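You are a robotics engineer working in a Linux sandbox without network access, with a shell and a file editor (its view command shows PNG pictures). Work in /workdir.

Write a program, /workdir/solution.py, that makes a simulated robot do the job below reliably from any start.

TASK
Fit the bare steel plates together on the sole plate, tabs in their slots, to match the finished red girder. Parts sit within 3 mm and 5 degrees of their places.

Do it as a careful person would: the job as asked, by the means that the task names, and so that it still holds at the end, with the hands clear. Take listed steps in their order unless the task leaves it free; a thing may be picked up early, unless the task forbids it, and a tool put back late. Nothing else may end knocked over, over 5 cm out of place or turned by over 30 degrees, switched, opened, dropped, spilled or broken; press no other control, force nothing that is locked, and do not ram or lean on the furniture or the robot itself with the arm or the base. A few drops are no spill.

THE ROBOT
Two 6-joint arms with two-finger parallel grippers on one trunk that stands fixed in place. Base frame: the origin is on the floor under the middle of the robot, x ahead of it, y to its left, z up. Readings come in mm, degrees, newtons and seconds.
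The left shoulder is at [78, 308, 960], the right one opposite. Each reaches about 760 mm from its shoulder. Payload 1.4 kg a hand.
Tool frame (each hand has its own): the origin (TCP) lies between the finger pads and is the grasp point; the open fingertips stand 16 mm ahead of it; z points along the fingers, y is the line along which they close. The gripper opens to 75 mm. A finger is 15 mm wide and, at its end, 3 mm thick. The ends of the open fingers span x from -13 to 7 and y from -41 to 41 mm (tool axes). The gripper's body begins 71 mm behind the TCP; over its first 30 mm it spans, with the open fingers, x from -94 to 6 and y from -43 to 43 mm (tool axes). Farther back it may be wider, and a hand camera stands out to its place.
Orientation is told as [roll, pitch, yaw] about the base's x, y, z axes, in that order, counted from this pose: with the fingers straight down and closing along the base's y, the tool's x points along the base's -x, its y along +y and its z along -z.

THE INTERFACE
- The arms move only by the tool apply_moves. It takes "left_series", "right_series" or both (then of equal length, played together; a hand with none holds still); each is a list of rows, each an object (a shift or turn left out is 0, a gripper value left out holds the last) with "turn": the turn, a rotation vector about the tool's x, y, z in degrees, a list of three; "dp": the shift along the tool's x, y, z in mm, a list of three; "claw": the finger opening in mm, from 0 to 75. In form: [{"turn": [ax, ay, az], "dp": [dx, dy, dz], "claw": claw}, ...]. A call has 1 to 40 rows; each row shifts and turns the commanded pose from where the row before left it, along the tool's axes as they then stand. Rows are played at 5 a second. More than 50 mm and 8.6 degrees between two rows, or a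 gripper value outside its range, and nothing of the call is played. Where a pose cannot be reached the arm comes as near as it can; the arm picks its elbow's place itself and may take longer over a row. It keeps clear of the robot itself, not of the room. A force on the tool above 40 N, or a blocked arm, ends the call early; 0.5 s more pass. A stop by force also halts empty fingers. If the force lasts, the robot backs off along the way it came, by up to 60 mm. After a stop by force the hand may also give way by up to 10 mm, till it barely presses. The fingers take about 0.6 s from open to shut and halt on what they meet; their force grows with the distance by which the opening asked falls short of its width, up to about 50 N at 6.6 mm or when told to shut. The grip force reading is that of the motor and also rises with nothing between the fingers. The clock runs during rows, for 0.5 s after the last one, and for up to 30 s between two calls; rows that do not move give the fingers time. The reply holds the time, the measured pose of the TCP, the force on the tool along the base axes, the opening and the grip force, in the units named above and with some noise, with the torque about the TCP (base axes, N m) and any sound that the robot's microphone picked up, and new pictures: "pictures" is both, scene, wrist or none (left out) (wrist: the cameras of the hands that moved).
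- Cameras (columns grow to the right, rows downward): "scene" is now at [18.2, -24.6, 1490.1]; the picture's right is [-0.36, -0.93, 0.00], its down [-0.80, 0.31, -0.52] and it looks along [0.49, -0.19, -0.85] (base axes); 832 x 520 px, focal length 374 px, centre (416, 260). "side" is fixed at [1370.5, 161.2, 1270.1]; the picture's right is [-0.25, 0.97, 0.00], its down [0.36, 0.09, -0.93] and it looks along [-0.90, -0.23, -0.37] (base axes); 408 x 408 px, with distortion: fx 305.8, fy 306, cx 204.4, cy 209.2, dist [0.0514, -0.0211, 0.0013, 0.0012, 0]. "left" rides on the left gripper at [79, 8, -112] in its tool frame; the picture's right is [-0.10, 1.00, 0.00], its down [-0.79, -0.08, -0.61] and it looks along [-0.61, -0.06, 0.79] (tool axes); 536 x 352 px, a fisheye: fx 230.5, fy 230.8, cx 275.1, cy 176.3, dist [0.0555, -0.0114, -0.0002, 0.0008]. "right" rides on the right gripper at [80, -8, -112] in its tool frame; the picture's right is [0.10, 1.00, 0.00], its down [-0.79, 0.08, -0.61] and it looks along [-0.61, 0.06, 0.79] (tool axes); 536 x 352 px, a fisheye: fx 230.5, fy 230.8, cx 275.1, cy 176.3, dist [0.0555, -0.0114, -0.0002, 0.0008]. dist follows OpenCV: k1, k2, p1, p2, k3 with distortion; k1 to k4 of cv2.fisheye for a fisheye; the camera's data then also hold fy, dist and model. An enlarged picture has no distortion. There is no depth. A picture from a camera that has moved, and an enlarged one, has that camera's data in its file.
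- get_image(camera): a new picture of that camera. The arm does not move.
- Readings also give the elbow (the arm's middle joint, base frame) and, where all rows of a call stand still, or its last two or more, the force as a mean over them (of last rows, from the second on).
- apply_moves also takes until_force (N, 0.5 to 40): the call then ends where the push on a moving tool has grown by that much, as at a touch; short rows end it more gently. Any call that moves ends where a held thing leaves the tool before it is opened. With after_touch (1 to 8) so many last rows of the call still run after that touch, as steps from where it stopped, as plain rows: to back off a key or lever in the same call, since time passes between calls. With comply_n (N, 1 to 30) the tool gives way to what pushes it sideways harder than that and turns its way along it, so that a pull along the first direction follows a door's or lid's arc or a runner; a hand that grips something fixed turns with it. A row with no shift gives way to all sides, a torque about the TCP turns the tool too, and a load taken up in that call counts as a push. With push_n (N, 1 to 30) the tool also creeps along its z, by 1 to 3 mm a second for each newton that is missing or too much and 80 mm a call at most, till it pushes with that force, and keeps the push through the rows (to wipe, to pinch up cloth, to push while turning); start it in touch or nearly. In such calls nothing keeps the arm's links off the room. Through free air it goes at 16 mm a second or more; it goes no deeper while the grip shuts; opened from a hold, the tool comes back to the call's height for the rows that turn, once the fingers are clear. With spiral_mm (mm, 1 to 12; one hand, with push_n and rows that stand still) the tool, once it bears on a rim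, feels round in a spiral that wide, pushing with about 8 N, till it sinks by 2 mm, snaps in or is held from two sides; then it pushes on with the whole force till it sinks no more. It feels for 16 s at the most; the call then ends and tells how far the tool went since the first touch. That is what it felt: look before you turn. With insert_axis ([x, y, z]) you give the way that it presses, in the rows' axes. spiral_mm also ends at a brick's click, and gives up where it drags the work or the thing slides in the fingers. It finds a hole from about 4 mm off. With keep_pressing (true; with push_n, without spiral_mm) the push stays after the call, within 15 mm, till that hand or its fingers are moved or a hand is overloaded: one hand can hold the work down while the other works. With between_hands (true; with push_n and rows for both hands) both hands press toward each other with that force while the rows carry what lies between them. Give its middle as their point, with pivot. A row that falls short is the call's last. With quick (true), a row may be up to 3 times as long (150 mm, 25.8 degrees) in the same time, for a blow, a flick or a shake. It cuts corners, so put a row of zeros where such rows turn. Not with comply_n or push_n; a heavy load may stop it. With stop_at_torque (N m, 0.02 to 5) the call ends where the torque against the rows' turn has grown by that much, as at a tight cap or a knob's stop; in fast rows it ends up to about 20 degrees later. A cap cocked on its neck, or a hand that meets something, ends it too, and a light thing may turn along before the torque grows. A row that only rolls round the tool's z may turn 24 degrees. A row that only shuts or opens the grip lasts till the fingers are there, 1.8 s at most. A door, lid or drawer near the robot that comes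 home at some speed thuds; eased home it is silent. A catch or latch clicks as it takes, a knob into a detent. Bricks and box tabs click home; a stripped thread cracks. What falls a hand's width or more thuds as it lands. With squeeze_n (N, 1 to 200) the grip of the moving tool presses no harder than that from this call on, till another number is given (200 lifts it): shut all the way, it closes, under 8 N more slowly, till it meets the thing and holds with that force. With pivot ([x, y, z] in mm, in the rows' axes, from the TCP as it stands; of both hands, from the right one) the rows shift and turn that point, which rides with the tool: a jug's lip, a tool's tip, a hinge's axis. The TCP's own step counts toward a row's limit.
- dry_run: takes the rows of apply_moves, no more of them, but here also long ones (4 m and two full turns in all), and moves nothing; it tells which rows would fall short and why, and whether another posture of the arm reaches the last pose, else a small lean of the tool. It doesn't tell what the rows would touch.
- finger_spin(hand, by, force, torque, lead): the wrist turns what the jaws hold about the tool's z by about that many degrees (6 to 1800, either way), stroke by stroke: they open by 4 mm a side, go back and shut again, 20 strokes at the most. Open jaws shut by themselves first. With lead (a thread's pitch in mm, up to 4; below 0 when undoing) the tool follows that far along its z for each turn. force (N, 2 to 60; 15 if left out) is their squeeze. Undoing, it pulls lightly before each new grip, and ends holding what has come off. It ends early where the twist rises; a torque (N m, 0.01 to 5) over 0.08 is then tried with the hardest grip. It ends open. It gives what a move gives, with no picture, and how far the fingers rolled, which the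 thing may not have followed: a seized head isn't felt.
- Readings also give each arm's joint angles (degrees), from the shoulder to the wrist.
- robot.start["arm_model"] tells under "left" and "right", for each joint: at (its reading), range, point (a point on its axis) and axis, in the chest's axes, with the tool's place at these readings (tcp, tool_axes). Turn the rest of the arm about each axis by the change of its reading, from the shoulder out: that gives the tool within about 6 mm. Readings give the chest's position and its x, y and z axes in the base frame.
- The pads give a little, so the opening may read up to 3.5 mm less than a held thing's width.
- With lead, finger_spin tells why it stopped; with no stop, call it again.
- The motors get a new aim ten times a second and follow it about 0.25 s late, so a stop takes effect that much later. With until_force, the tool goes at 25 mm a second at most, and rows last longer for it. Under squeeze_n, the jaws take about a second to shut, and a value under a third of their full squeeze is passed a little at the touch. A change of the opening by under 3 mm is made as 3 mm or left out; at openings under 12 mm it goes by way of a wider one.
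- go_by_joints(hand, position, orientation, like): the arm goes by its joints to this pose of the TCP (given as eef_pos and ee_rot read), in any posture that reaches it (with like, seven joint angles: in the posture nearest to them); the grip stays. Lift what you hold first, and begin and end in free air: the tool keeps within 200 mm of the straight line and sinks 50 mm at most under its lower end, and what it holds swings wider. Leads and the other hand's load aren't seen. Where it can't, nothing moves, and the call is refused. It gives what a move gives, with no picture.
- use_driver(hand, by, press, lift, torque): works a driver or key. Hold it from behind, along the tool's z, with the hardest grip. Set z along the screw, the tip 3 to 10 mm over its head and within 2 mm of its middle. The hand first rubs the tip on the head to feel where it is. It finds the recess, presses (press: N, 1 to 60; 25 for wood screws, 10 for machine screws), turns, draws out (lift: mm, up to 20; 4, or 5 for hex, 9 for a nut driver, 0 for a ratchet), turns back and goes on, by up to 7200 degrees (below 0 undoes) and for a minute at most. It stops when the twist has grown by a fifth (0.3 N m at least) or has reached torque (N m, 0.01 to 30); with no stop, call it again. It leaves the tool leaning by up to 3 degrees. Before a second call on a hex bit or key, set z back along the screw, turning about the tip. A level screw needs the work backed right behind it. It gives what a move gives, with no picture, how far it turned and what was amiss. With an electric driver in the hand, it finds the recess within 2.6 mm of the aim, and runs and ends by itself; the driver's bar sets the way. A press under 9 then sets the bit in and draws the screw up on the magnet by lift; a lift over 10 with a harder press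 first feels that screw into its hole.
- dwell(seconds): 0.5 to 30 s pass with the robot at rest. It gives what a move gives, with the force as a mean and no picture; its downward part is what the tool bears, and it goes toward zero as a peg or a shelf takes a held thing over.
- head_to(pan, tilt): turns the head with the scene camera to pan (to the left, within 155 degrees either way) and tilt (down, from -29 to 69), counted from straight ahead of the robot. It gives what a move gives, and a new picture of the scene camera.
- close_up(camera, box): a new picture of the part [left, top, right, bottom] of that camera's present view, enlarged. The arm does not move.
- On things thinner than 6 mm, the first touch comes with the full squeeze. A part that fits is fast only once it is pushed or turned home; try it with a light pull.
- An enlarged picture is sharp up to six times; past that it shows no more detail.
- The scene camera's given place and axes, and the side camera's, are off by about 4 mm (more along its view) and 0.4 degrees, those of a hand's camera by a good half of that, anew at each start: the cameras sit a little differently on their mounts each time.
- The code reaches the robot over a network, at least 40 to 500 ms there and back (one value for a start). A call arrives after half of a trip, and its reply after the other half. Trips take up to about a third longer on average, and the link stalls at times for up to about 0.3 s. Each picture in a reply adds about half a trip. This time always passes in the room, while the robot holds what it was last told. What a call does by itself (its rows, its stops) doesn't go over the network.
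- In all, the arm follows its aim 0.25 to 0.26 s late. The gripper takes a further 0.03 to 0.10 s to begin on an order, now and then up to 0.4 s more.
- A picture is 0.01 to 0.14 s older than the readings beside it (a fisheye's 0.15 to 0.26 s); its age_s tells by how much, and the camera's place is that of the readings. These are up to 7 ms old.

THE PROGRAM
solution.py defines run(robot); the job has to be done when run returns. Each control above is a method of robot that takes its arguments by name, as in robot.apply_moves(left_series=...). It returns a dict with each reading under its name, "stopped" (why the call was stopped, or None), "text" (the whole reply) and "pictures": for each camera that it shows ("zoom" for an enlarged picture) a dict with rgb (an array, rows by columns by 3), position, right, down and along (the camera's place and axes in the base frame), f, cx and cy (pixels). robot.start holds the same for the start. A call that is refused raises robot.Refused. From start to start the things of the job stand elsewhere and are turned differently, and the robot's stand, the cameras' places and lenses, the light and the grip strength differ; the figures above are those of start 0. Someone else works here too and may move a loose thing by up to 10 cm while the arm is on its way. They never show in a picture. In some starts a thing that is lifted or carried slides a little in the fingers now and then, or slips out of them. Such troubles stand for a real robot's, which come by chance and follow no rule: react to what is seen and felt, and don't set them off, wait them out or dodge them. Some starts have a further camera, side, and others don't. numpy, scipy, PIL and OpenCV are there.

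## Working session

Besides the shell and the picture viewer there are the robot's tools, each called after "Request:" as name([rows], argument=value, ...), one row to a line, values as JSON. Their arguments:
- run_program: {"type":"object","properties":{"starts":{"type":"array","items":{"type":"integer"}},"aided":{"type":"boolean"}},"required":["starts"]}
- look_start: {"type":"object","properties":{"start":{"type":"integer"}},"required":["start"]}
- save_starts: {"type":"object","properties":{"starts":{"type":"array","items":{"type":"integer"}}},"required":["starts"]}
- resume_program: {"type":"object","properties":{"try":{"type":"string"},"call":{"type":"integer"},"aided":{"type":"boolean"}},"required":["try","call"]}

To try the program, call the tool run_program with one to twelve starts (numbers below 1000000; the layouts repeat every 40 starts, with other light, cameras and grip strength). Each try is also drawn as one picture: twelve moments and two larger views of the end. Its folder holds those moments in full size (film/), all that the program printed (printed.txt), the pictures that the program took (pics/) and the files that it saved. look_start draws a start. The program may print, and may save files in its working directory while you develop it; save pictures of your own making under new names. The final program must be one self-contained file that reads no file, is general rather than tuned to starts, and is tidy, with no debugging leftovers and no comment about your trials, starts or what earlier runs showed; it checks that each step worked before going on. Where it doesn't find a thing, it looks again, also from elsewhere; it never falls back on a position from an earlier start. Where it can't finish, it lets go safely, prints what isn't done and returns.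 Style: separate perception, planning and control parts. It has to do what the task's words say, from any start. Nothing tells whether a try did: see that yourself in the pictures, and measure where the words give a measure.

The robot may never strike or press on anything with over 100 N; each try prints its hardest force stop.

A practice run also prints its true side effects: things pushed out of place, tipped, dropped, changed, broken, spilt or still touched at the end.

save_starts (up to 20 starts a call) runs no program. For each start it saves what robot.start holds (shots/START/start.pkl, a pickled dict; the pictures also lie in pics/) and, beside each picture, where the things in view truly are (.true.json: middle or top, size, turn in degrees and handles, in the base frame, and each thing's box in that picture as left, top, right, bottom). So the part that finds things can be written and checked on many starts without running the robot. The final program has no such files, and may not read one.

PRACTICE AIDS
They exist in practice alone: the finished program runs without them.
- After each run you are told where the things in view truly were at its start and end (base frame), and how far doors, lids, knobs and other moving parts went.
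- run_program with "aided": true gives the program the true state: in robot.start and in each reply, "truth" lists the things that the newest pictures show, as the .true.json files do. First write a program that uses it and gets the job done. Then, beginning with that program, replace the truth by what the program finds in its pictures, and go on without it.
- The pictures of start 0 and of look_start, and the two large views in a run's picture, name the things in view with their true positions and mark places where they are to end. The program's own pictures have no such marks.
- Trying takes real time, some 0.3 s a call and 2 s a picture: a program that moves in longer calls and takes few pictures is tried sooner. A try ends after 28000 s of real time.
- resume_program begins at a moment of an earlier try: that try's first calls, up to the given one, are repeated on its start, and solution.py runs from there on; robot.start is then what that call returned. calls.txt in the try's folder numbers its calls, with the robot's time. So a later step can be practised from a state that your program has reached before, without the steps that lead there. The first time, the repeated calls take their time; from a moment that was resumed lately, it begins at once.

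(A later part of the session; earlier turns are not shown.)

```bash
cd /workdir; cat src/55_site.py src/60_arm.py
```

```text
# ---------------------------------------------------------------------------
# Planning: sliding the sole plate to where the arms reach all its places
# ---------------------------------------------------------------------------

BENCH_FRICTION = 0.4
STROKE_COST = 5.0
STROKE_LENGTHS = np.cumsum(np.linspace(4, 15, 22))
SOLE_FOOTPRINT = np.vstack([evenly_along(np.c_[rectangle(0, 0, 260, 110) * 2, np.zeros(8)][:5], 149), np.zeros(3)])


@functools.cache
def sole_grasps():
    """Pinches of the sole plate between one of its slots and its rim, by their point."""
    grasps = {}
    for i, j, turn, tilt in itertools.product((-1, 1), (-1, 1), (0, 180), (15, 28, 36, 42)):
        for point, yaw, width in (((123.75 * i, 28 * j, 0), 90, 12.5), ((85 * i, 29.25 * j, 0), 0, 51.5)):
            tool = level_pose(*point, yaw + turn) @ fingertips_at((tilt / 6 - 2, 0, 1 + tilt / 9), 0, tilt)
            grasps.setdefault(point, []).append(Grasp(tool, width, width + 4, 8, ((tilt - 20) / 18) ** 2))
    return grasps


def slide(point, headings, relief):
    """How the sole plate moves, in its own axes, when it is pulled at a point by a hand that bears relief newtons.

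    Gives its shift and its turn for a millimetre of the point's way, and the force that this takes.
    """
    weight = NEWTONS[SOLE] - relief
    centre = -np.array(point) * relief / weight
    lever, radius = point - centre, 78 - 3.5 * relief
    turn = np.cross(lever, headings) / (radius ** 2 + lever @ lever)
    shift = headings - np.cross(turn, lever)
    force = BENCH_FRICTION * weight * shift / np.linalg.norm(shift + radius * turn, axis=-1, keepdims=True)
    return shift - np.cross(turn, centre), np.degrees(turn), force + UP * relief


@functools.cache
def stroke_table(point, relief):
    """The sole plate's poses along straight pulls of the point in all directions, from where it lies."""
    headings = poses(np.outer(np.arange(0, 360, 12.0), (0, 0, 0, 0, 0, 1)))[:, :3, 0]
    table = [np.tile(np.eye(4), (len(headings), 1, 1))]
    for step in np.diff(STROKE_LENGTHS, prepend=0):
        shift, turn, _ = slide(point, np.einsum("nk,nkj->nj", headings, table[-1][:, :3, :3]), relief)
        table.append(table[-1] @ poses(step * np.hstack([shift, turn])))
    return np.stack(table[1:], 1)


def end_distances(sites, others):
    """How far the two ends of the sole plate have to go from each of the sites to each of the others."""
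    def ends(places):
        return [(places[:, :2, 3] + reach * places[:, :2, 0]) @ (1, 1j) for reach in (-125, 125)]

    (a, b), (c, d) = [end[:, None] for end in ends(sites)], ends(others)
    return np.minimum(abs(a - c) + abs(b - d), abs(a - d) + abs(b - c))


class Stroke:
    """One pull of the sole plate: the arm, its grasp and relief, the plate's path, and the stroke before."""

    def __init__(self, side, grasp, point, relief, path, previous, cost):
        self.side, self.grasp, self.point, self.relief, self.path = side, grasp, point, relief, path
        self.first = previous.first if previous else self
        self.cost = STROKE_COST + cost + STROKE_LENGTHS[len(path) - 1] / 100 + (previous.cost if previous else 0)


class SitePlanner:
    """Rates poses of the sole plate by how well the girder can be built there, and finds strokes to a good one."""

    def __init__(self, planner):
        self.scene, self.calibrations = planner.scene, planner.calibrations
        self.origin = self.scene.sole.local
        self.floor_plan = FloorPlan(self.scene.outline, self.scene.bodies(self.scene.sole))
        grid = lattice((220, 150, 0, 0, 0, 90), (10, 15, 1, 1, 1, 7.5)) + (480, *self.scene.sole.local[1:3, 3], 0, 0, 0)
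        sites = np.concatenate([batch[self.is_free(batch)] for batch in np.array_split(poses(grid), 20)])
        trial_sites = sites[::len(sites) // 90 + 1]
        trial_sites = np.concatenate([trial_sites, trial_sites @ HALF_TURN])
        picks = {plate: planner.pick_costs(plate, grasps_of(plate.shape)) for plate in self.scene.plates}
        self.options = [self.options_for(index, picks, trial_sites) for index in range(len(PLACES))]
        costs = self.costs(sites)
        best = np.argsort(costs)[:400:2]
        self.targets, self.target_costs = sites[best], costs[best]

    def is_free(self, sites):
        return self.floor_plan.room(sites, SOLE_FOOTPRINT) > 3

    def options_for(self, index, picks, trial_sites):
        """For each arm, the tool poses that serve a place best at some site, and their cost for each plate."""
        shape, place = PLACES[index]
        built = [Node(SOLE)] + [Node(*earlier) for earlier in PLACES[:index]]
        grasps, variants = grasps_of(shape), equivalents(shape, place)
        tools = np.array([variant @ grasp.tool for variant in variants for grasp in grasps])
        crowding = np.hstack([crowding_costs(grasps, variant, built, BEARER.high[2] + GAUGE) for variant in variants])
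        regrasp = REGRASP_COST + np.array([grasp.cost for grasp in grasps])
        lifts = np.tile([max(PLUMB_LIFT[shape], grasp.depth - 4) for grasp in grasps], len(variants))
        options = []
        for arm, calibration in enumerate(self.calibrations.values()):
            fixed = crowding + [np.tile(np.minimum(pick[arm], pick.min() + regrasp), len(variants)) - pick.min()
                                for plate, pick in picks.items() if plate.shape is shape]
            kept = np.flatnonzero(fixed.min(0) < IMPOSSIBLE / 2)
            totals = fixed[:, None, kept] + [reach_costs(calibration, site @ tools[kept], lifts[kept])
                                             for site in trial_sites]
            kept = kept[np.unique(totals.argmin(-1)[totals.min(-1) < totals.min() + IMPOSSIBLE + 200])]
            options.append((calibration, tools[kept], lifts[kept], fixed[:, kept]))
        return options

    def one_way_costs(self, sites):
        tables = {}
        for (shape, _), options in zip(PLACES, self.options):
            by_arm = [(fixed[:, None] + reach_costs(calibration, sites[:, None] @ tools, lifts)).min(-1)
                      for calibration, tools, lifts, fixed in options]
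            tables.setdefault(shape, []).append(np.min(by_arm, axis=0))
        return sum(np.min([sum(row[i] for row, i in zip(table, order))
                           for order in itertools.permutations(range(len(table)))], axis=0) for table in tables.values())

    def costs(self, sites):
        """How hard it is to build at each site, plus a little for its distance from where the sole plate lay."""
        return end_distances(sites, self.origin[None])[:, 0] / 50 + np.hstack([
            np.minimum(self.one_way_costs(batch), self.one_way_costs(batch @ HALF_TURN))
            for batch in np.array_split(sites, len(sites) // 300 + 1)])

    def prospects(self, sites):
        """For each site, the cost of a good site nearby and of the way there."""
        return (self.target_costs + end_distances(sites, self.targets) / 5).min(1)

    def hand_is_clear(self, sites, grasp):
        spheres = hand_spheres(grasp.opening)
        spheres[spheres[:, 2] < -15, 3] += 5
        bodies = self.scene.bodies(self.scene.sole)
        return clearance(sites @ grasp.tool, spheres, bodies, self.scene.bench_height - 2).min() > 2

    def strokes_from(self, site, previous=None):
        for point, grasps in sole_grasps().items():
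            holds = [(grasp.cost + 2 * reach_costs(calibration, site @ grasp.tool, 12), side, grasp)
                     for grasp in grasps for side, calibration in self.calibrations.items()
                     if calibration.slack(site @ grasp.tool) > 8 and self.hand_is_clear(site, grasp)]
            holds.sort(key=lambda hold: hold[0])
            for relief in (8, 0) if holds else ():
                paths = site @ stroke_table(point, relief)
                wanted = np.logical_and.accumulate(self.is_free(paths), 1)
                for cost, side, grasp in holds:
                    reached = np.logical_and.accumulate(self.calibrations[side].slack(paths @ grasp.tool) > 8, 1)
                    for heading, step in np.argwhere(wanted & reached):
                        yield Stroke(side, grasp, point, relief, paths[heading, :step + 1], previous, cost)
                    wanted &= ~reached

    def promising(self, strokes, grain, count):
        """The strokes with the best prospects, no two of which end within about grain of each other."""
        ends = np.array([stroke.path[-1] for stroke in strokes])
        ratings = np.hstack([self.prospects(batch) for batch in np.array_split(ends, len(ends) // 1000 + 1)])
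        order = np.argsort(ratings + [stroke.cost for stroke in strokes])
        cells = np.round(np.c_[ends[order, :2, 3], 125 * ends[order, :2, 0]] / grain)
        chosen = (strokes[i] for i in order[np.sort(np.unique(cells, axis=0, return_index=True)[1])][:10 * count])
        return list(itertools.islice((s for s in chosen if self.hand_is_clear(s.path[::-4], s.grasp)), count))

    def next_stroke(self):
        """The first stroke of the best plan, or None if the sole plate is best left where it is."""
        site = self.scene.sole.local
        best, best_cost = None, self.costs(site[None])[0]
        DBG('now',best_cost,'target',self.target_costs[0],twist(self.targets[0]))
        beam = [None]
        for depth in range(1, 6):
            if best_cost < self.target_costs[0] + (STROKE_COST + 1) * depth:
                break
            strokes = [after for before in beam for after in self.strokes_from(before.path[-1] if before else site, before)]
            if not strokes:
                break
            finalists = self.promising(strokes, 5, 100)
            for stroke, cost in zip(finalists, self.costs(np.array([site] + [s.path[-1] for s in finalists]))[1:]):
                if stroke.cost + cost < best_cost:
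                    best, best_cost = stroke.first, stroke.cost + cost
            DBG('depth',depth,best_cost)
            beam = self.promising(strokes, 25, 12)
        return best

    def better_way_round(self):
        """The sole plate's pose, with its two like ends named so that building is easiest."""
        sites = np.array(equivalents(SOLE, self.scene.sole.local))
        return sites[self.one_way_costs(sites).argmin()]


# ---------------------------------------------------------------------------
# Control: one soft arm
# ---------------------------------------------------------------------------

JOINT_STIFFNESS = 1000 * np.radians([80, 80, 80, 10, 10, 10])  # N mm for a degree
JOINT_PLAY = np.array([0.23, 0.3, 0.1, 0.12, 0.13, 0.11])  # degrees that a joint trails its command
BACKLASH = np.array([0.1, 0.0, 0.0, 0.0, 0.0, 0.0])  # degrees of that which its reading does not show
ROW_SECONDS = 0.2
ROWS_PER_CALL = 40
ZERO = np.zeros(3)


def rest(count):
    return [{"dp": [0.0, 0.0, 0.0]}] * count


class Arm:
    """Drives the tool to true poses, allowing for the joints' give, friction and offsets."""

    def __init__(self, robot, side):
        self.robot, self.side, self.reply = robot, side, robot.start
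        self.kinematics = Kinematics(robot.start, side)
        self.calibration = Calibration(self.kinematics)
        self.hand = Node(local=self.read())
        self.camera = Node(local=inverse(self.read()) @ camera_pose(robot.start["pictures"][side]), parent=self.hand)
        self.lens = self.camera.local[:3, 3]
        outward = np.sign(self.kinematics.base[1])
        self.home = fingertips_at(self.kinematics.base + (175, 165 * outward, 10), -12 * outward, 30)
        self.load, self.is_shut = None, False
        self.restart_from(self.read())

    def restart_from(self, command):
        self.command, self.aim = command, self.kinematics.joints(command)
        self.heading, self.trim, self.give = np.zeros((3, 6))

    def read(self):
        turn = Rotation.from_euler("xyz", self.reply[self.side + "_ee_rot"], degrees=True)
        return pose(self.reply[self.side + "_eef_pos"], turn.as_rotvec(degrees=True)) @ FINGERS_DOWN

    @property
    def joints(self):
        return self.kinematics.joints(self.read()) - BACKLASH * self.heading

    @property
    def opening(self):
        return self.reply[self.side + "_width"]

    def take_reply(self, reply):
        self.reply = reply
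        self.hand.local = self.calibration.tool(self.joints)

    def play(self, rows):
        for first in range(0, len(rows), ROWS_PER_CALL):
            self.take_reply(self.robot.apply_moves(**{self.side + "_series": rows[first:first + ROWS_PER_CALL]}))
            if self.reply["stopped"] or any("out of reach" in key for key in self.reply):
                self.restart_from(self.read())
                raise Trouble(self.reply["stopped"] or f"the {self.side} arm fell short of a pose")

    def deflection(self, joints, force, point):
        """How far the joints give when they bear the load and exert a force at a point of the tool frame."""
        tool, jacobian = self.kinematics.forward(joints + self.calibration.offsets)
        efforts = [(force, point)]
        if self.load:
            efforts.append((UP * NEWTONS[self.load.shape], apply(self.load.local, self.load.shape.middle)))
        torque = np.zeros(6)
        for effort, place in efforts:
            effort = effort @ tool[:3, :3]
            torque += np.degrees(effort @ jacobian[:3]) + np.cross(place, effort) @ jacobian[3:]
        return torque / JOINT_STIFFNESS

    def row_to(self, aim, give, effort=0.0):
        """The row that takes the joints to aim while they give by so much, effort of which is for a force."""
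        self.heading = np.clip(self.heading + (aim + give - self.aim - self.give + effort / 2) / 0.1, -1, 1)
        self.aim, self.give = aim, give
        joints = np.clip(aim + give + self.trim + JOINT_PLAY * self.heading, *self.kinematics.limits.T)
        command = self.kinematics.forward(joints)[0]
        step, self.command = offset(self.command, command), command
        return {"dp": step[:3].tolist(), "turn": step[3:].tolist()}

    def rows_along(self, aims, force=ZERO, point=ZERO):
        """Rows through these joint readings, over the first few of which the force builds up."""
        before = self.give - self.deflection(self.aim, force, point)
        effort = self.deflection(self.aim, force, point) - self.deflection(self.aim, ZERO, ZERO)
        ramp = int(np.abs(before / (1, 1, 1, 2, 2, 2)).max() / 0.5) + 1
        aims = list(aims) + [aims[-1]] * (ramp - len(aims))
        return [self.row_to(aim, self.deflection(aim, force, point) + before * max(0, 1 - (i + 1) / ramp), effort)
                for i, aim in enumerate(aims)]

    def rows_toward(self, goal, speed, force=ZERO, point=ZERO):
        """Rows along the straight line to a true pose, at speed in millimetres a second."""
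        start = self.calibration.tool(self.aim)
        shares = np.linspace(0, 1, int(travel(start, goal) / (speed * ROW_SECONDS)) + 2)[1:]
        return self.rows_along([self.calibration.joints(between(start, goal, share)) for share in shares], force, point)

    def move(self, *goals, speed=50, force=ZERO, point=ZERO):
        self.play([row for goal in goals for row in self.rows_toward(goal, speed, force, point)] + rest(2))

    def follow(self, route):
        """Goes through the joint readings of a route, with a gentle start and stop."""
        corners = [self.aim, *route]
        path = np.vstack([np.linspace(first, second, 9) for first, second in zip(corners, corners[1:])])
        tools = [self.kinematics.forward(joints)[0] for joints in path]
        lengths = np.cumsum([0] + [travel(first, second) + 1e-6 for first, second in zip(tools, tools[1:])])
        phase = np.linspace(0, 1, int(lengths[-1] / 20) + 3)[1:]
        stops = lengths[-1] * (phase - (0.55 * np.sin(2 * np.pi * phase) + 0.15 * np.sin(4 * np.pi * phase)) / (2 * np.pi))
        self.give, self.trim = self.give + self.trim, np.zeros(6)
        self.play(self.rows_along(np.array([np.interp(stops, lengths, column) for column in path.T]).T) + rest(3))

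    def accept_position(self):
        """Takes the joints' readings as the aim that the present command achieves."""
        self.trim = np.clip(self.trim + self.aim - self.joints, -1.5, 1.5)
        self.aim = self.joints

    def relax(self):
        """Stops pushing and bearing, so that the hand stays put when the fingers open."""
        self.load = None
        self.aim, self.give, self.trim = self.joints, self.aim + self.give + self.trim - self.joints, np.zeros(6)
        rows = self.rows_along([self.aim])
        self.heading = np.zeros(6)
        self.play(rows + [self.row_to(self.aim, self.give)])

    def grip(self, opening):
        self.is_shut = opening == 0
        self.play([{"claw": float(opening)}] + rest(1))

    def go_home_by_joints(self):
        """Goes from free air to the home pose, before anything is known of the bench."""
        self.restart_from(self.home)
        orientation = Rotation.from_matrix((self.home @ FINGERS_DOWN)[:3, :3]).as_euler("xyz", degrees=True)
        try:
            self.take_reply(self.robot.go_by_joints(hand=self.side, position=self.home[:3, 3].tolist(),
                                                    orientation=orientation.tolist(), like=np.insert(self.aim, 2, 0).tolist()))
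        except self.robot.Refused:
            self.restart_from(self.read())
            self.follow([self.kinematics.joints(self.home)])

    def view(self, box=None):
        """A new picture of the hand's camera, or of the part of it in the box, once the arm has stopped swaying."""
        for _ in range(3):
            reply = self.robot.close_up(camera=self.side, box=box) if box else self.robot.get_image(camera=self.side)
            picture = reply["pictures"]["zoom" if box else self.side]
            if np.linalg.norm(apply(self.read(), self.lens) - picture["position"]) < 2:
                break
            self.play(rest(5))
        return View(picture, self.camera)
```

```bash
cd /workdir; cat src/70_work.py
```

```text
# ---------------------------------------------------------------------------
# Control: one arm at work
# ---------------------------------------------------------------------------

FINGERTIP = np.array([0.0, 0.0, 14.0])


class Worker:
    """Moves an arm about the scene by what its camera sees, and takes hold of things."""

    def __init__(self, arm, scene):
        self.arm, self.scene = arm, scene
        self.at_home = True
        self.mate = self.grasp = self.source = self.home_view = None

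    def go(self, goal):
        arm, other = self.arm, self.mate.arm
        self.at_home, self.home_view = False, None
        obstacles = self.scene.bodies(arm.load) + [Node(hand_shape(round(other.opening)), other.hand.local)]
        arm.follow(plan_route(arm.calibration, arm.calibration.tool(arm.aim), goal, hand_spheres(arm.opening, arm.load),
                              obstacles, self.scene.bench_height))

    def go_home(self):
        if not self.at_home:
            self.go(self.arm.calibration.tool(self.arm.kinematics.joints(self.arm.home)))
            self.at_home = True

    def view(self, box=None):
        view = self.arm.view(box)
        mask_fingers(view, self.arm.opening)
        if not self.mate.at_home:
            mask_other_hand(view, self.mate.arm.hand.local, self.mate.arm.opening)
        return view

    def look(self, support, insist=True):
        """Finds the hand's true pose from a picture, above all against a support and what stands on it."""
        arm, view = self.arm, self.view()
        self.check_grip()
        arm.hand.local, doubt = arm.calibration.predict(arm.joints)
        if locate_hand(view, self.scene.bodies(), 2 * doubt, support):
            arm.calibration.learn(arm.hand.local)
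        elif insist:
            name = support.shape.name if support else "bench"
            raise Trouble(f"the {arm.side} hand's camera does not show the {name} where it was")
        return view

    def calibrate(self):
        """Finds the camera's place on the hand, and the joints' offsets with the arm bent and stretched."""
        arm = self.arm
        shoulder, sole = arm.kinematics.base, self.scene.sole.local[:3, 3]
        way = unit((sole - shoulder) * (1, 1, 0))
        for distance, height, tilt in ((340, 175, 15), (540, 150, 30)):
            point = np.r_[(shoulder + distance * way)[:2], sole[2] + height]
            self.go(above(arm.calibration, fingertips_at(point, np.degrees(np.arctan2(way[1], way[0])), tilt), 10))
            if tilt < 20:
                given = arm.camera.local
                if calibrate_mount(arm.view(FINGER_BOX), arm.opening) < 0.5:
                    arm.camera.local = given
            self.look(None)
        self.go_home()

    def watch(self, points, support=None):
        """An enlarged picture of the points from the home pose, located by the support; a list of one or none."""
        hand, bodies = self.arm.hand, self.scene.bodies()
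        if self.home_view is None:
            self.home_view = self.view()
            locate_hand(self.home_view, bodies, (4, 4, 4, 2, 2, 2))
        box = self.home_view.box_around(points)
        if box is None:
            return []
        view, landmarks, mount = self.view(box), self.scene.landmarks(support), self.arm.camera.local
        before = hand.local
        search([view], landmarks, bodies, hand, mount @ poses(lattice((0, 0, 0, 1, 1, 0), 0.08)) @ inverse(mount))
        fit = Fit([view], landmarks, bodies, {hand: (3, 3, 3, 0.5, 0.5, 0.5)}, (6, 4, 2))
        DBG(view.n,'  watch',box,offset(before,hand.local),'%.2f'%fit.support(),int(fit.count()))
        if fit.support() > GOOD_SUPPORT and fit.count() > 60:
            return [view]
        hand.local = before
        return []

    def settle(self, goal, support, tolerance, tries=4):
        """Corrects the tool's place until the camera finds it near enough to the pose that goal gives."""
        for attempt in range(tries):
            self.look(support)
            self.arm.accept_position()
            miss = (goal() - self.arm.hand.local)[:3, 3]
            if np.linalg.norm(miss * (1, 1, 0.5)) < tolerance or attempt == tries - 1:
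                return
            self.arm.move(goal())

    def fits(self, grasp):
        return abs(self.arm.opening - grasp.width) < 3

    def check_grip(self):
        if self.grasp and not self.fits(self.grasp):
            raise Trouble(f"the {self.arm.side} hand has no hold of the plate")

    def take_hold(self, body, grasp):
        """Lowers the open fingers around a body and shuts them."""
        arm, scene = self.arm, self.scene
        support = body if body is scene.sole else body.parent
        tool, hover = Node(local=grasp.tool, parent=body), Node(local=grasp.hover(8), parent=body)
        arm.grip(grasp.opening)
        self.go(above(arm.calibration, hover.world, max(47 - grasp.depth, 14 if support else 25)))
        view = self.look(support)
        if body is not support:
            if support:
                seen = Fit([view], [body], scene.bodies(), {body: (2, 1, 0.1, 0.5, 0.1, 1)}).support()
            else:
                seen = refit([view, *self.mate.watch(body.corners(70))], body, scene.bodies(), 15, 8)
            DBG('   seen',seen)
            if seen is not None and seen < 0.3:
                raise Trouble(f"the {body.shape.name} is not where it was")
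        tight = grasp.opening - grasp.width < 8
        arm.accept_position()
        for _ in range(4):
            arm.move(hover.world)
            self.settle(lambda: hover.world, support, max(1.3, (grasp.opening - grasp.width) / 6))
            arm.move(tool.world, speed=20 if tight else 30)
            self.look(support)
            self.close_in(tool.world, UP if tight else 1)
            if (inverse(body.world) @ arm.hand.local - grasp.tool)[:3, 3] @ grasp.way < min(grasp.depth - 3, 5):
                arm.grip(0)
                if self.fits(grasp):
                    self.grasp = grasp
                    return self.look(support)
                arm.grip(grasp.opening)
        grasp.cost += 3
        raise Trouble(f"the fingers do not get around the {body.shape.name}")

    def close_in(self, goal, axes):
        """Makes up, along the base's axes with these weights, for what the joints' friction held the tool back."""
        arm = self.arm
        for _ in range(2):
            miss = (goal - arm.hand.local)[:3, 3] * axes
            if np.linalg.norm(miss) > 1.5:
                arm.accept_position()
                arm.move(pose(miss) @ arm.hand.local)

    def grab(self, plate, grasp):
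        """Takes hold of a plate and notes how it sits in the fingers."""
        arm = self.arm
        view = self.take_hold(plate, grasp)
        Fit([view], [plate], self.scene.bodies(), {plate: (1, 1, 0.1, 2, 0.1, 1)})
        self.source = Node(local=plate.local, parent=plate.parent)
        plate.hang_on(arm.hand)
        if self.source.parent is None:
            plate.local = poses(twist(plate.local @ grasp.tool)[None] * (1, 0, 1, 0.5, 1, 0))[0] @ inverse(grasp.tool)
        DBG('   grasp dev',offset(inverse(grasp.tool),plate.local))
        arm.load = plate
        arm.accept_position()

    def measure_load(self, views, margin=0.03):
        """Finds how the plate sits in the fingers, from an enlarged picture of the hand's camera and these views."""
        plate = self.arm.load
        if locate_load([views[0], self.view(LOAD_BOX), *views[1:]], plate, self.scene.bodies(), margin) < 0.3:
            raise Trouble(f"the {plate.shape.name} is not clearly seen in the fingers")

    def open_up(self, grasp):
        self.arm.relax()
        self.grasp = None
        self.arm.grip(grasp.opening)

    def let_go(self):
        """Opens the fingers without disturbing what they hold, and lifts them clear."""
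        grasp = self.grasp
        self.open_up(grasp)
        self.rise(max(38, grasp.depth + 12))

    def back_out(self, grasp):
        """Opens the fingers and draws them off a plate that the other hand holds."""
        self.open_up(grasp)
        self.arm.move(self.arm.hand.local @ inverse(grasp.tool) @ grasp.hover(40), speed=40)
        self.go_home()

    def take_over(self, place, grasp):
        """Has the other hand hold out its plate at a place in the air, and takes it by the grasp."""
        arm, giver, plate = self.arm, self.mate, self.mate.arm.load
        giver.go(place @ inverse(plate.local))
        giver.measure_load([giver.look(None, insist=False)])
        arm.grip(grasp.opening)
        self.go(plate.world @ grasp.hover(30))
        try:
            for goal in (grasp.hover(8), grasp.tool):
                self.look(None, insist=False)
                arm.accept_position()
                arm.move(plate.world @ goal, speed=30)
            self.close_in(plate.world @ grasp.tool, 1)
            arm.grip(0)
            if not self.fits(grasp):
                grasp.cost += 3
                raise Trouble(f"the {arm.side} hand does not get the {plate.shape.name} from the other one")
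        except Trouble:
            self.back_out(grasp)
            raise
        plate.hang_on(arm.hand)
        DBG('   grasp dev',offset(inverse(grasp.tool),plate.local))
        plate.local = poses(twist(plate.local @ grasp.tool)[None] * (1, 0, 1, 0, 1, 0))[0] @ inverse(grasp.tool)
        self.grasp, self.source, arm.load = grasp, Node(local=plate.world), plate
        giver.back_out(giver.grasp)
        self.rise(10)
        self.measure_load([self.look(None, insist=False)])

    def rise(self, height):
        arm, tool = self.arm, self.arm.hand.local
        arm.move(raised(tool, 15), above(arm.calibration, tool, height - 10, slack=2),
                 above(arm.calibration, tool, height), speed=30)

    def set_down(self, place):
        """Stands the plate in the hand on the bench without looking, when it cannot be used."""
        plate = self.arm.load
        tool = place @ inverse(plate.local)
        self.go(above(self.arm.calibration, tool, 30))
        self.arm.move(raised(tool, -5), speed=25)
        plate.parent, plate.local = None, place
        self.let_go()

    def pull(self, stroke):
        """Slides the sole plate by a stroke, steering by where the hand has got to."""
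        arm, sole = self.arm, self.scene.sole
        goal = apply(stroke.path[-1], stroke.point)
        self.take_hold(sole, stroke.grasp)
        arm.accept_position()
        tool = inverse(sole.local) @ arm.hand.local
        remaining, stalls = np.inf, 0
        while stalls < 3:
            way = goal - apply(sole.local, stroke.point)
            stalls += np.linalg.norm(way) > remaining - 1
            remaining = np.linalg.norm(way)
            DBG('   pull',twist(sole.local),way)
            if remaining < 1.5:
                break
            site, rows, length = sole.local, [], min(remaining + stalls, 35)
            for _ in range(count := int(length / 6) + 1):
                shift, turn, force = slide(stroke.point, unit(way) @ site[:3, :3], stroke.relief)
                site = site @ pose(shift * length / count, turn * length / count)
                rows += arm.rows_toward(site @ tool, 70, site[:3, :3] @ force, FINGERTIP)
            with contextlib.suppress(Trouble):  # a soft wrist that lags far behind counts as blocked
                arm.play(rows + rest(1))
            self.check_grip()
            site = arm.hand.local @ inverse(tool)
            sole.local = level_pose(*apply(site, stroke.point)[:2], sole.local[2, 3], yaw_of(site)) @ pose(np.negative(stroke.point))
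        self.let_go()

    def withdraw(self):
        """Gets the hand clear after a trouble, with the plate if it still holds one."""
        arm = self.arm
        if arm.load and not self.fits(self.grasp):
            self.scene.lost_at[arm.load] = arm.load.world
            arm.load.parent, arm.load.local = self.source.parent, self.source.local
            arm.relax()
        if self.at_home:
            return
        if not arm.load:
            self.grasp = None
            arm.relax()
            if arm.is_shut:
                arm.grip(min(max(arm.opening + 5, 13), 75))
        self.rise(LAP_TOP.get(arm.load.shape, 25) + 20 if arm.load else 35)
        self.go_home()


# ---------------------------------------------------------------------------
# Control: setting a plate into its slots
# ---------------------------------------------------------------------------

MOUTH = {WEB: 9, STIFFENER: 31.3, FLANGE: 5.4, END_PLATE: 9, CLEAT: 5.4, GUSSET: 19.1}
LAP_TOP = {STIFFENER: 64, GUSSET: 52}
TOUCH = 2.0  # newtons


class Insertion:
    """Brings the plate in a worker's hand to a target, while the other hand's camera watches from the side.

    Heights count from the target: at top the plate enters the notch of the plate that it crosses,
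    and at mouth its own tabs or notch begin to guide it.
    """

    def __init__(self, worker, target):
        self.worker, self.target = worker, target
        self.arm, self.scene, self.plate, self.support = worker.arm, worker.scene, worker.arm.load, target.parent
        shape = self.plate.shape
        self.top = self.mouth = RAIL_HEIGHT if self.support and self.support.shape in STOCK else 0
        self.outward, self.view = 0, None
        if self.support is self.scene.sole:
            self.top, self.mouth = LAP_TOP.get(shape, MOUTH[shape]), MOUTH[shape]
            self.outward = np.sign(target.local[:3, 3] @ target.local[:3, 1]) * (shape is END_PLATE)
        self.crosses = self.top > self.mouth

    def tool_for(self, x=0.0, y=0.0, z=0.0, turn=ZERO):
        return self.target.world @ pose((x, y, z), turn) @ inverse(self.plate.local)

    def miss(self):
        self.view = self.worker.look(self.support)
        DBG('   miss',offset(self.target.world, self.plate.world))
        return offset(self.target.world, self.plate.world)

    def rows(self, goal, press, push=ZERO):
        """Rows to a goal while the plate's foot presses down and pushes along the target's axes."""
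        force = self.target.world[:3, :3] @ push - UP * press
        return self.arm.rows_toward(goal, 25, force, self.plate.local[:3, 3])

    def side_views(self):
        around = np.vstack([self.plate.corners(18), self.target.world[:3, 3] + lattice((55, 55, 0), 55) - UP * 25])
        return self.worker.mate.watch(around, self.support)

    def measure_load(self, margin=0.03):
        self.worker.measure_load([self.view, *self.side_views()], margin)
        if self.arm.calibration.slack(np.array([self.tool_for(), self.tool_for(z=self.mouth + 3)])).min() < -1:
            raise Trouble(f"the {self.plate.shape.name} cannot reach its place as it is held")

    def waypoint(self, height, aside=0.0):
        """The tool's pose for a height; a plate that crosses another is turned as far as the arm needs and may."""
        freedom = np.clip((height - self.mouth - 6) / (self.top - self.mouth), 0, 1) if self.crosses else 0
        turns = freedom * lattice((8, 18, 0), (2, 3, 1))
        tools = np.array([self.tool_for(y=aside, z=height + abs(turn[1]) / 3, turn=turn) for turn in turns])
        return tools[np.argmax(np.minimum(self.arm.calibration.slack(tools), 8) - np.abs(turns) @ (0.3, 0.1, 0))]

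    def run(self):
        self.worker.go(above(self.arm.calibration, self.waypoint(self.top + 6, self.outward * 28), 22))
        self.miss()
        self.measure_load()
        self.arm.accept_position()
        for attempt in range(5):
            if self.lower(attempt > 0) and self.engage() and self.seat():
                return self.release()
            self.arm.move(raised(self.arm.hand.local, 4), speed=25)
        raise Trouble(f"the {self.plate.shape.name} does not go into its slots")

    def take_out(self):
        """Lifts the plate out of the target, and puts it back if it has slid far in the fingers by then."""
        arm, grasp = self.arm, self.worker.grasp
        arm.move(arm.hand.local, raised(arm.hand.local, RACK_LIFT), speed=25)
        self.worker.measure_load([self.worker.look(self.support), *self.side_views()])
        slid = np.linalg.norm(apply(self.plate.local @ grasp.tool, FINGERTIP) - FINGERTIP)
        if self.support and slid > max(grasp.depth - 14, 11):
            self.run()
            raise Trouble(f"the {self.plate.shape.name} slid in the fingers")

    def adjust(self):
        """Sets a plate true that is in its slots already."""
        self.miss()
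        self.measure_load()
        self.arm.accept_position()
        self.seat()
        self.release()

    def lower(self, measure_again):
        """Lines the plate up over the target and lowers it to the mouth of its slots."""
        def hover():
            return self.waypoint(self.top + 6, self.outward * 5)

        self.arm.move(hover(), speed=30)
        if measure_again:
            self.miss()
            self.measure_load()
        self.worker.settle(hover, self.support, 1.7 if self.mouth else 4)
        for height in (self.top - 10, self.mouth + 6) if self.crosses else ():
            self.arm.move(self.waypoint(height), speed=25)
            miss = self.miss()
            if (self.arm.hand.local - self.waypoint(height))[2, 3] > 6:
                return False
            if np.abs(miss[:2]).max() > 1.5:
                self.arm.accept_position()
                self.arm.move(self.waypoint(height), speed=25)
        entered = self.tool_for(z=self.mouth - (7 if self.crosses else 2.5))
        rows = self.rows(self.tool_for(z=self.mouth + 4), 0) + self.rows(entered, 0) + rest(1)
        self.arm.play(rows + self.rows(entered, TOUCH if self.mouth and not self.crosses else 0.5) + rest(1))
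        return True

    def engage(self):
        """Nudges the plate toward its slots, pressing lightly, until it drops in."""
        if not self.mouth:
            return True
        for nudge in range(5):
            miss = self.miss()
            if abs(miss[0]) > (7 if self.crosses else 4) or abs(miss[1]) > 5:
                return False
            if miss[2] < self.mouth - 2.5:
                return True
            if nudge == 4:
                return False
            push = -unit(miss[:3] * (0.5, 1, 0)) * (0.9 + 0.3 * nudge)
            rows = self.rows(self.tool_for(z=self.mouth - 1), TOUCH, push / 2)
            for share, press, yaw in ((1, TOUCH, 0), (1, TOUCH, 1), (1, TOUCH, -1), (0, 2 * TOUCH, 0.7), (0, 2 * TOUCH, 0)):
                rows += self.rows(self.tool_for(z=self.mouth - 1, turn=(0, 0, yaw - miss[5] / 2)), press, push * share)
            self.arm.play(rows + rest(1))

    def seat(self):
        """Presses the plate home, rocking it if it binds, and checks from both sides that it is there."""
        def is_home(presses):
            miss, leeway = offset(self.target.world, self.plate.world), presses * (0.6 if self.crosses else 0.3)
            gap = miss[2] + abs(np.radians(miss[4])) * self.plate.shape.high[0] / 2
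            return np.abs(miss[:2]).max() < 2.5 + leeway and gap < 1.6 + leeway

        if not self.mouth:
            return self.miss()[2] < 2
        rows = self.rows(self.tool_for(), 0.5) if self.crosses else []
        for attempt in range(4):
            rock = np.array([(1, 0, 1), (-1, 1, -1), (0, -1, 0)]) * (1 + attempt / 2) if attempt else []
            for turn in (*rock, ZERO):
                rows += self.rows(self.tool_for(turn=turn), TOUCH + attempt)
            self.arm.play(rows + rest(1))
            if np.abs(self.miss()[:2]).max() > 5:
                return False
            if is_home(attempt):
                self.measure_load(margin=0.12)
                if is_home(attempt):
                    return True
            rows = []
        return False

    def release(self):
        """Lets go of the plate, and checks that it stays at the target."""
        plate, place = self.plate, self.target.local
        plate.parent, plate.local = self.support, place
        self.worker.let_go()
        views = [self.worker.look(self.support), *self.side_views()]
        support = refit(views, plate, self.scene.bodies(), 4, 10)
        DBG('RESULT',plate.shape.name,offset(place,plate.local))
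        on_sole = self.support is self.scene.sole
        if (support is not None and support < GOOD_SUPPORT) or (on_sole and not is_seated(plate, place)):
            raise Trouble(f"the {plate.shape.name} did not stay in its place")
```

```bash
cd /workdir; cat src/80_job.py; cat dev/h2.py; cat dev/dbg.py
```

```text
# ---------------------------------------------------------------------------
# The job
# ---------------------------------------------------------------------------

ATTEMPTS = 5
INSPECTIONS = (4, len(PLACES))  # with so many plates in: before the flange covers them, and at the end


class Job:
    """Surveys the bench, brings the sole plate within reach and fits the plates in order."""

    def __init__(self, robot):
        self.arms = {side: Arm(robot, side) for side in ("left", "right")}
        self.surveyor = Surveyor(robot)
        self.scene = self.planner = self.sites = None
        self.workers = {}

    def prepare(self):
        for arm in self.arms.values():
            arm.go_home_by_joints()
        self.scene = self.surveyor.survey()
        self.workers = {side: Worker(arm, self.scene) for side, arm in self.arms.items()}
        for worker, mate in itertools.permutations(self.workers.values()):
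            worker.mate = mate
        self.planner = TransferPlanner(self.scene, {side: arm.calibration for side, arm in self.arms.items()})
        for worker in self.workers.values():
            self.persist(worker.calibrate)

    def persist(self, step, *arguments):
        """Does a step; after a trouble it clears the hands, looks at the bench anew and tries again."""
        for attempt in range(ATTEMPTS):
            try:
                if attempt:
                    self.take_stock()
                return step(*arguments)
            except Trouble as trouble:
                print(f"Trouble: {trouble}.")
        raise Trouble("a step failed too often")

    def plate_at(self, index):
        shape, place = PLACES[index]
        plates = self.scene.landmarks(self.scene.sole) if self.scene else []
        return next((plate for plate in plates if plate.shape is shape and is_seated(plate, place)), None)

    def is_done(self, index):
        plate = self.plate_at(index)
        return plate is not None and is_true(plate, PLACES[index][1])

    def side_views(self, points, support=None):
        return [view for worker in self.workers.values() for view in worker.watch(points, support)]

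    def find_again(self, plates):
        for body in self.surveyor.update(self.scene, plates, self.side_views):
            raise Trouble(f"the {body.shape.name} is not to be found")

    def inspect(self, loose_plates=()):
        """Measures how the plates sit on the sole plate, with the head's camera and both hands' from their homes."""
        scene, sole = self.scene, self.scene.sole
        for worker in self.workers.values():
            worker.go_home()
        self.find_again(loose_plates)
        fitted, lost = scene.landmarks(sole)[1:], []
        views = [self.surveyor.sole_view, *self.side_views(sole.corners(10, 120), sole)] if fitted else []
        for plate in fitted:
            support = refit(views, plate, scene.bodies(), 12, 10)
            DBG('   sits',plate.shape.name,twist(plate.local)[:3],'%.1f %.1f'%(tilt_of(plate.local),yaw_of(plate.local)))
            if support is not None and support < 0.25:
                lost.append(plate)
        if lost:
            self.find_again(lost)

    def take_stock(self):
        for worker in self.workers.values():
            worker.withdraw()
        busy = [arm.load for arm in self.arms.values()] + self.scene.landmarks(self.scene.sole)
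        self.inspect([plate for plate in self.scene.plates if plate not in busy])

    def employ(self, side):
        """The worker of this side, once the other one has gone home."""
        self.workers[side].mate.go_home()
        return self.workers[side]

    def bring_sole_within_reach(self):
        self.sites = self.sites or SitePlanner(self.planner)
        for _ in range(8):
            stroke = self.sites.next_stroke()
            if stroke is None:
                break
            DBG('===== stroke',stroke.side,stroke.point,stroke.relief,desc(stroke.grasp.tool),twist(stroke.path[-1]))
            worker = self.employ(stroke.side)
            worker.pull(stroke)
            worker.go_home()
            self.find_again([])
        self.scene.sole.local = self.sites.better_way_round()

    def fill(self, index):
        """Carries a plate to the place with this index, by way of the bench if it needs another grasp."""
        shape, place = PLACES[index]
        for _ in range(5):
            fitted = [self.plate_at(other) for other in range(len(PLACES))]
            if fitted[index]:
                return
            holder = next((worker for worker in self.workers.values() if worker.arm.load), None)
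            if holder is None:
                plates = [plate for plate in self.scene.plates if plate.shape is shape and plate not in fitted]
                places = [later for (like, later), plate in zip(PLACES, fitted) if like is shape and not plate]
                transfer = self.planner.next_transfer(plates, places)
            elif holder.arm.load.shape is shape:
                transfer = self.planner.onward_transfer(holder.arm.load, holder.arm.side, holder.grasp, place)
            else:
                transfer = Transfer(holder.arm.load, holder.arm.side, holder.grasp, holder.source)
            DBG('=====',shape.name,transfer.side,desc(transfer.grasp.tool),transfer.grasp.width,'sole' if transfer.target.parent else ('hand' if transfer.regrasp else 'bench'))
            worker = self.employ(transfer.side)
            if holder is None:
                worker.grab(transfer.plate, transfer.grasp)
                Insertion(worker, worker.source).take_out()
            if transfer.regrasp:
                worker.mate.take_over(transfer.target.world, transfer.regrasp)
            else:
                Insertion(worker, transfer.target).run()
        raise Trouble(f"the {shape.name} did not get to its place")

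    def straighten(self, index):
        """Sets the plate in a place true; gives whether a hand could get at it."""
        transfer = self.planner.adjustment(self.plate_at(index), PLACES[index][1])
        if transfer:
            DBG('===== straighten',transfer.plate.shape.name,transfer.side,desc(transfer.grasp.tool),'sole')
            worker = self.employ(transfer.side)
            worker.grab(transfer.plate, transfer.grasp)
            Insertion(worker, transfer.target).adjust()
        return transfer is not None

    def complete(self, count):
        """Sees to it that the first so many places are filled and their plates sit true."""
        for _ in range(3):
            for index in range(count):
                self.fill(index)
            if count not in INSPECTIONS and self.is_done(count - 1):
                return
            self.inspect()
            faults = [index for index in range(count) if not self.is_done(index)]
            if not [index for index in faults if not self.plate_at(index) or self.straighten(index)]:
                return

    def build(self):
        self.prepare()
        self.persist(self.bring_sole_within_reach)
        for count in range(1, len(PLACES) + 1):
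            self.persist(self.complete, count)

    def leave(self):
        """Puts back what the hands still hold, or else on the bench, and takes them clear of the work."""
        for worker in self.workers.values():
            arm = worker.arm
            for attempt in range(4):
                try:
                    worker.withdraw()
                    if arm.load and worker.grasp in rescue_grasps(arm.load.shape):
                        worker.set_down(worker.source.world)
                    elif arm.load and worker.source.parent and attempt == 0:
                        Insertion(worker, worker.source).run()
                    elif arm.load:
                        worker.set_down(self.planner.parking_spot(arm.load, arm.side, worker.grasp))
                except (Trouble, arm.robot.Refused) as trouble:
                    print(f"Trouble: {trouble}.")


def run(robot):
    job = Job(robot)
    try:
        job.build()
    except (Trouble, robot.Refused) as trouble:
        print(f"Stopping: {trouble}.")
    job.leave()
    missing = [shape.name for index, (shape, _) in enumerate(PLACES) if not job.is_done(index)]
    print("Not properly fitted: " + ", ".join(missing) + "." if missing else "The girder is complete.")
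# practice harness: lets plates fall on purpose, to exercise the recovery
DROPS={}
RNG=np.random.default_rng(0)
_irun=Insertion.run
def irun(s):
    p=s.plate
    if s.support is s.scene.sole and DROPS.get(p.shape,0)>0:
        DROPS[p.shape]-=1;w=s.worker;a=s.arm
        A=a.hand.local;B=above(a.calibration,s.waypoint(s.top+6),22);sp=hand_spheres(a.opening,p)
        for k in range(500):
            T=between(A,B,RNG.uniform(0,1));T=pose(np.r_[RNG.uniform(-40,40,2),0])@T@pose(turn=(RNG.choice([-1,1])*RNG.uniform(*LEAN),0,0))
            T[2,3]=770
            while clearance(T,sp,s.scene.bodies(p),740)<12: T=raised(T,5)
            free=gaps(apply(T@p.local,p.shape.middle)[None],s.scene.bodies(p))[0]
            if a.calibration.slack(T)>10 and free>FREE-k/10: break
        w.go(T);DBG('DROP',CALL[0],p.shape.name,desc(T));a.grip(30);a.grip(0);w.check_grip()
    return _irun(s)
Insertion.run=irun
_job=_run
def _run(robot):
    global RNG,FREE,LEAN
    RNG=np.random.default_rng(int(abs(robot.start['left_eef_pos'][0])*10))
    FREE,LEAN=55,(10,18)
    for i in RNG.choice(5,3,replace=False,p=[.2,.25,.15,.2,.2]): DROPS[(WEB,STIFFENER,END_PLATE,CLEAT,GUSSET)[i]]=1
    _job(robot)
def build(s):
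    s.prepare();s.persist(s.bring_sole_within_reach)
    order=list(DROPS)
    DBG('ORDER',[o.name for o in order])
    for shape in order:
        i=[a for a,b in PLACES].index(shape);DROPS[shape]=1;HOME.clear()
        for p in s.scene.plates: HOME[p]=Node(None,p.local,p.parent)
        try: s.persist(s.fill,i)
        except Done: print('OK',shape.name)
        except Trouble as e:
            print('FAILED',shape.name);s.leave()
            s.scene.plates=[p for p in s.scene.plates if p.shape is not shape or p not in s.scene.lost_at or p.parent is None]
class Done(Exception): pass
HOME={}
def irun2(s):
    if s.support is s.scene.sole and not DROPS.get(s.plate.shape,0):
        h=HOME[s.plate];c=s.arm.calibration
        V=[v for v in (h.local,h.local@HALF_TURN) if c.slack(h.parent.world@v@inverse(s.plate.local))>8 and clearance(h.parent.world@v@inverse(s.plate.local),hand_spheres(28),s.scene.bodies(s.plate))>1]
        _irun(Insertion(s.worker,Node(None,V[0],h.parent) if V else Node(None,JOB[0].planner.parking_spot(s.plate,s.arm.side,s.worker.grasp))));raise Done
    return irun(s)
JOB=[]
def build2(s): JOB.append(s);build(s)
Insertion.run=irun2;Job.build=build2;ATTEMPTS=3


import pickle,time,traceback,resource
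np.set_printoptions(precision=1,suppress=True,linewidth=200)
def desc(T): return np.r_[T[:3,3],Rotation.from_matrix((T@FINGERS_DOWN)[:3,:3]).as_euler('xyz',degrees=True)]
LOG={};OUT=open('out.txt','w');CALL=[0]
_print=print
def DBG(*a): _print(*a,file=OUT,flush=True)
def print(*a): _print(*a);DBG('!!!',*a)
_take=Arm.take_reply
def take(s,reply):
    _take(s,reply);h=s.side
    LOG[CALL[0]]=dict(tag='move',hand=h,cmd=s.command.copy(),aim=s.aim.copy(),give=s.give.copy(),trim=s.trim.copy(),heading=s.heading.copy(),state=s.calibration.state.copy(),reply={k:v for k,v in reply.items() if k not in('pictures','text')})
    A=s.kinematics.forward(s.aim)[0]
    DBG(CALL[0],h[0],desc(s.hand.local),'err',wrapped(desc(s.read())-desc(A)),'F',reply[h+'_contact_force'],'w',s.opening,reply['stopped'] or '',*['!!! %s'%reply[k] for k in reply if 'reach' in k or 'sound' in k or 'heard' in k])
Arm.take_reply=take
_vi=View.__init__
def vi(s,p,c):
    _vi(s,p,c);s.n=CALL[0];LOG[s.n]=dict(tag='pic',cam=c.local.copy(),hand=c.parent.local.copy())
View.__init__=vi
_fi=Fit.__init__
def fi(s,views,bodies,blockers,*a,**k):
    _fi(s,views,bodies,blockers,*a,**k)
    for v in views: LOG[v.n].update(world=v.camera.world.copy(),bodies=[(b.shape.name,b.world.copy()) for b in blockers])
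Fit.__init__=fi
SHAPES={s.name:s for s in (SOLE,FLANGE,WEB,STIFFENER,END_PLATE,CLEAT,GUSSET,PLATE_RACK,CLEAT_RACK,WEB_RACK,BEARER,SAMPLE)}
class Pk(pickle.Pickler):
    def persistent_id(s,o):
        if isinstance(o,Shape): return o.name
        if isinstance(o,Counted): return 'robot'
        if isinstance(o,(View,SitePlanner)): return 'none'
        if isinstance(o,type) and globals().get(o.__name__) is o: return 'class '+o.__name__
def restore_job(robot,path):
    class U(pickle.Unpickler):
        def persistent_load(s,i): return robot if i=='robot' else None if i=='none' else globals()[i[6:]] if i.startswith('class ') else SHAPES[i]
    return U(open(path,'rb')).load()
def checkpointed(f):
    def g(s,*a):
        Pk(open('ck_%d.pkl'%CALL[0],'wb')).dump(s);DBG('ck',CALL[0],f.__name__,*a);return f(s,*a)
    return g
Job.complete=checkpointed(Job.complete);Job.take_stock=checkpointed(Job.take_stock);Job.leave=checkpointed(Job.leave)
class Counted:
    def __init__(s,r): s.r=r;s.start=r.start;s.Refused=r.Refused
    def __getattr__(s,n):
        def f(**k):
            CALL[0]+=1;return getattr(s.r,n)(**k)
        return f
_run=run
def run(robot):
    t=time.time()
    try: _run(Counted(robot))
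    except Exception: DBG('!!!',traceback.format_exc());raise
    finally:
        DBG('END real %.0f cpu %.0f MB %d'%(time.time()-t,time.process_time(),resource.getrusage(0).ru_maxrss//1024));pickle.dump(LOG,open('log.pkl','wb'))
```

```bash
cd /workdir; grep -h '!!!' runs/020_start*/out.txt | cut -c1-330 | head -40; echo; grep -h -o "the arm would[^!]*" runs/0*/out.txt | cut -c1-150 | sort | uniq -c | sort -rn | head
```

```text
!!! Trouble: the right hand has no hold of the plate.
71 l [ 330.5 -175.4  815.5   -0.5  -45.5   -9.2] err [ -5.4 178.6 -44.1  39.5 -45.6  -3.8] F [1.8, -2.2, -1.7] w 56.5  !!! row 5 (row 5: the arm would meet the robot's body; short by 9.0 mm and 0.0 degrees)
!!! Trouble: the left arm fell short of a pose.
!!! OK cleat
!!! Trouble: the gusset does not go into its slots.
!!! Trouble: the gusset does not go into its slots.
!!! Trouble: the gusset does not go into its slots.
!!! FAILED gusset
!!! Trouble: the gusset does not go into its slots.
!!! Not properly fitted: web, stiffener, stiffener, stiffener, flange plate, end plate, cleat, gusset, cleat, gusset.
!!! Trouble: the left hand has no hold of the plate.
!!! OK stiffener
!!! Trouble: the right hand has no hold of the plate.
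!!! OK gusset
!!! Trouble: the right hand's camera does not show the sole plate where it was.
!!! OK web
!!! Not properly fitted: web, stiffener, stiffener, stiffener, flange plate, end plate, end plate, cleat, gusset, cleat, gusset.
!!! Trouble: the right hand has no hold of the plate.
72 r [ 350.9 -316.1  826.4   -1.   -20.7   59.9] err [ 0.4 -0.3 17.1 -0.3 -0.4 -0.2] F [0.1, 0.0, 1.5] w 0.0 stopped in row 21 (right hand): the held thing left the tool; the commanded pose is now the measured one !!! thud
!!! Trouble: stopped in row 21 (right hand): the held thing left the tool; the commanded pose is now the measured one.
!!! OK cleat
!!! Trouble: the left hand has no hold of the plate.
!!! Trouble: the fingers do not get around the end plate.
!!! Trouble: the fingers do not get around the end plate.
!!! FAILED end plate
!!! Trouble: the left hand has no hold of the plate.
!!! OK stiffener
!!! Not properly fitted: web, stiffener, stiffener, stiffener, flange plate, end plate, end plate, cleat, gusset, cleat, gusset.
!!! Trouble: the left hand has no hold of the plate.
100 r [298.2 211.  821.2  -3.8 -35.9  38. ] err [ 9.6 -7.1  4.1 -0.1  0.5 -0.2] F [0.2, -0.8, -0.5] w 68.0  !!! row 5 (row 5: the arm would meet the robot's body; short by 4.0 mm and 0.0 degrees)
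!!! Trouble: the right arm fell short of a pose.
117 r [298.6 213.  815.2  -4.6 -35.4  38.6] err [ 8.6 -6.   0.5 -0.7  0.4  0.5] F [0.7, -0.2, -0.1] w 68.0  !!! row 5 (row 5: the arm would meet the robot's body; short by 5.0 mm and 0.0 degrees)
!!! Trouble: the right arm fell short of a pose.
!!! FAILED end plate
!!! Trouble: the right hand has no hold of the plate.
!!! OK web
!!! Not properly fitted: web, stiffener, stiffener, stiffener, flange plate, end plate, end plate, cleat, gusset, cleat, gusset.

      1 the arm would meet the robot's body; short by 9.0 mm and 0.0 degrees)
      1 the arm would meet the robot's body; short by 5.0 mm and 0.0 degrees)
      1 the arm would meet the robot's body; short by 4.0 mm and 0.0 degrees)
```

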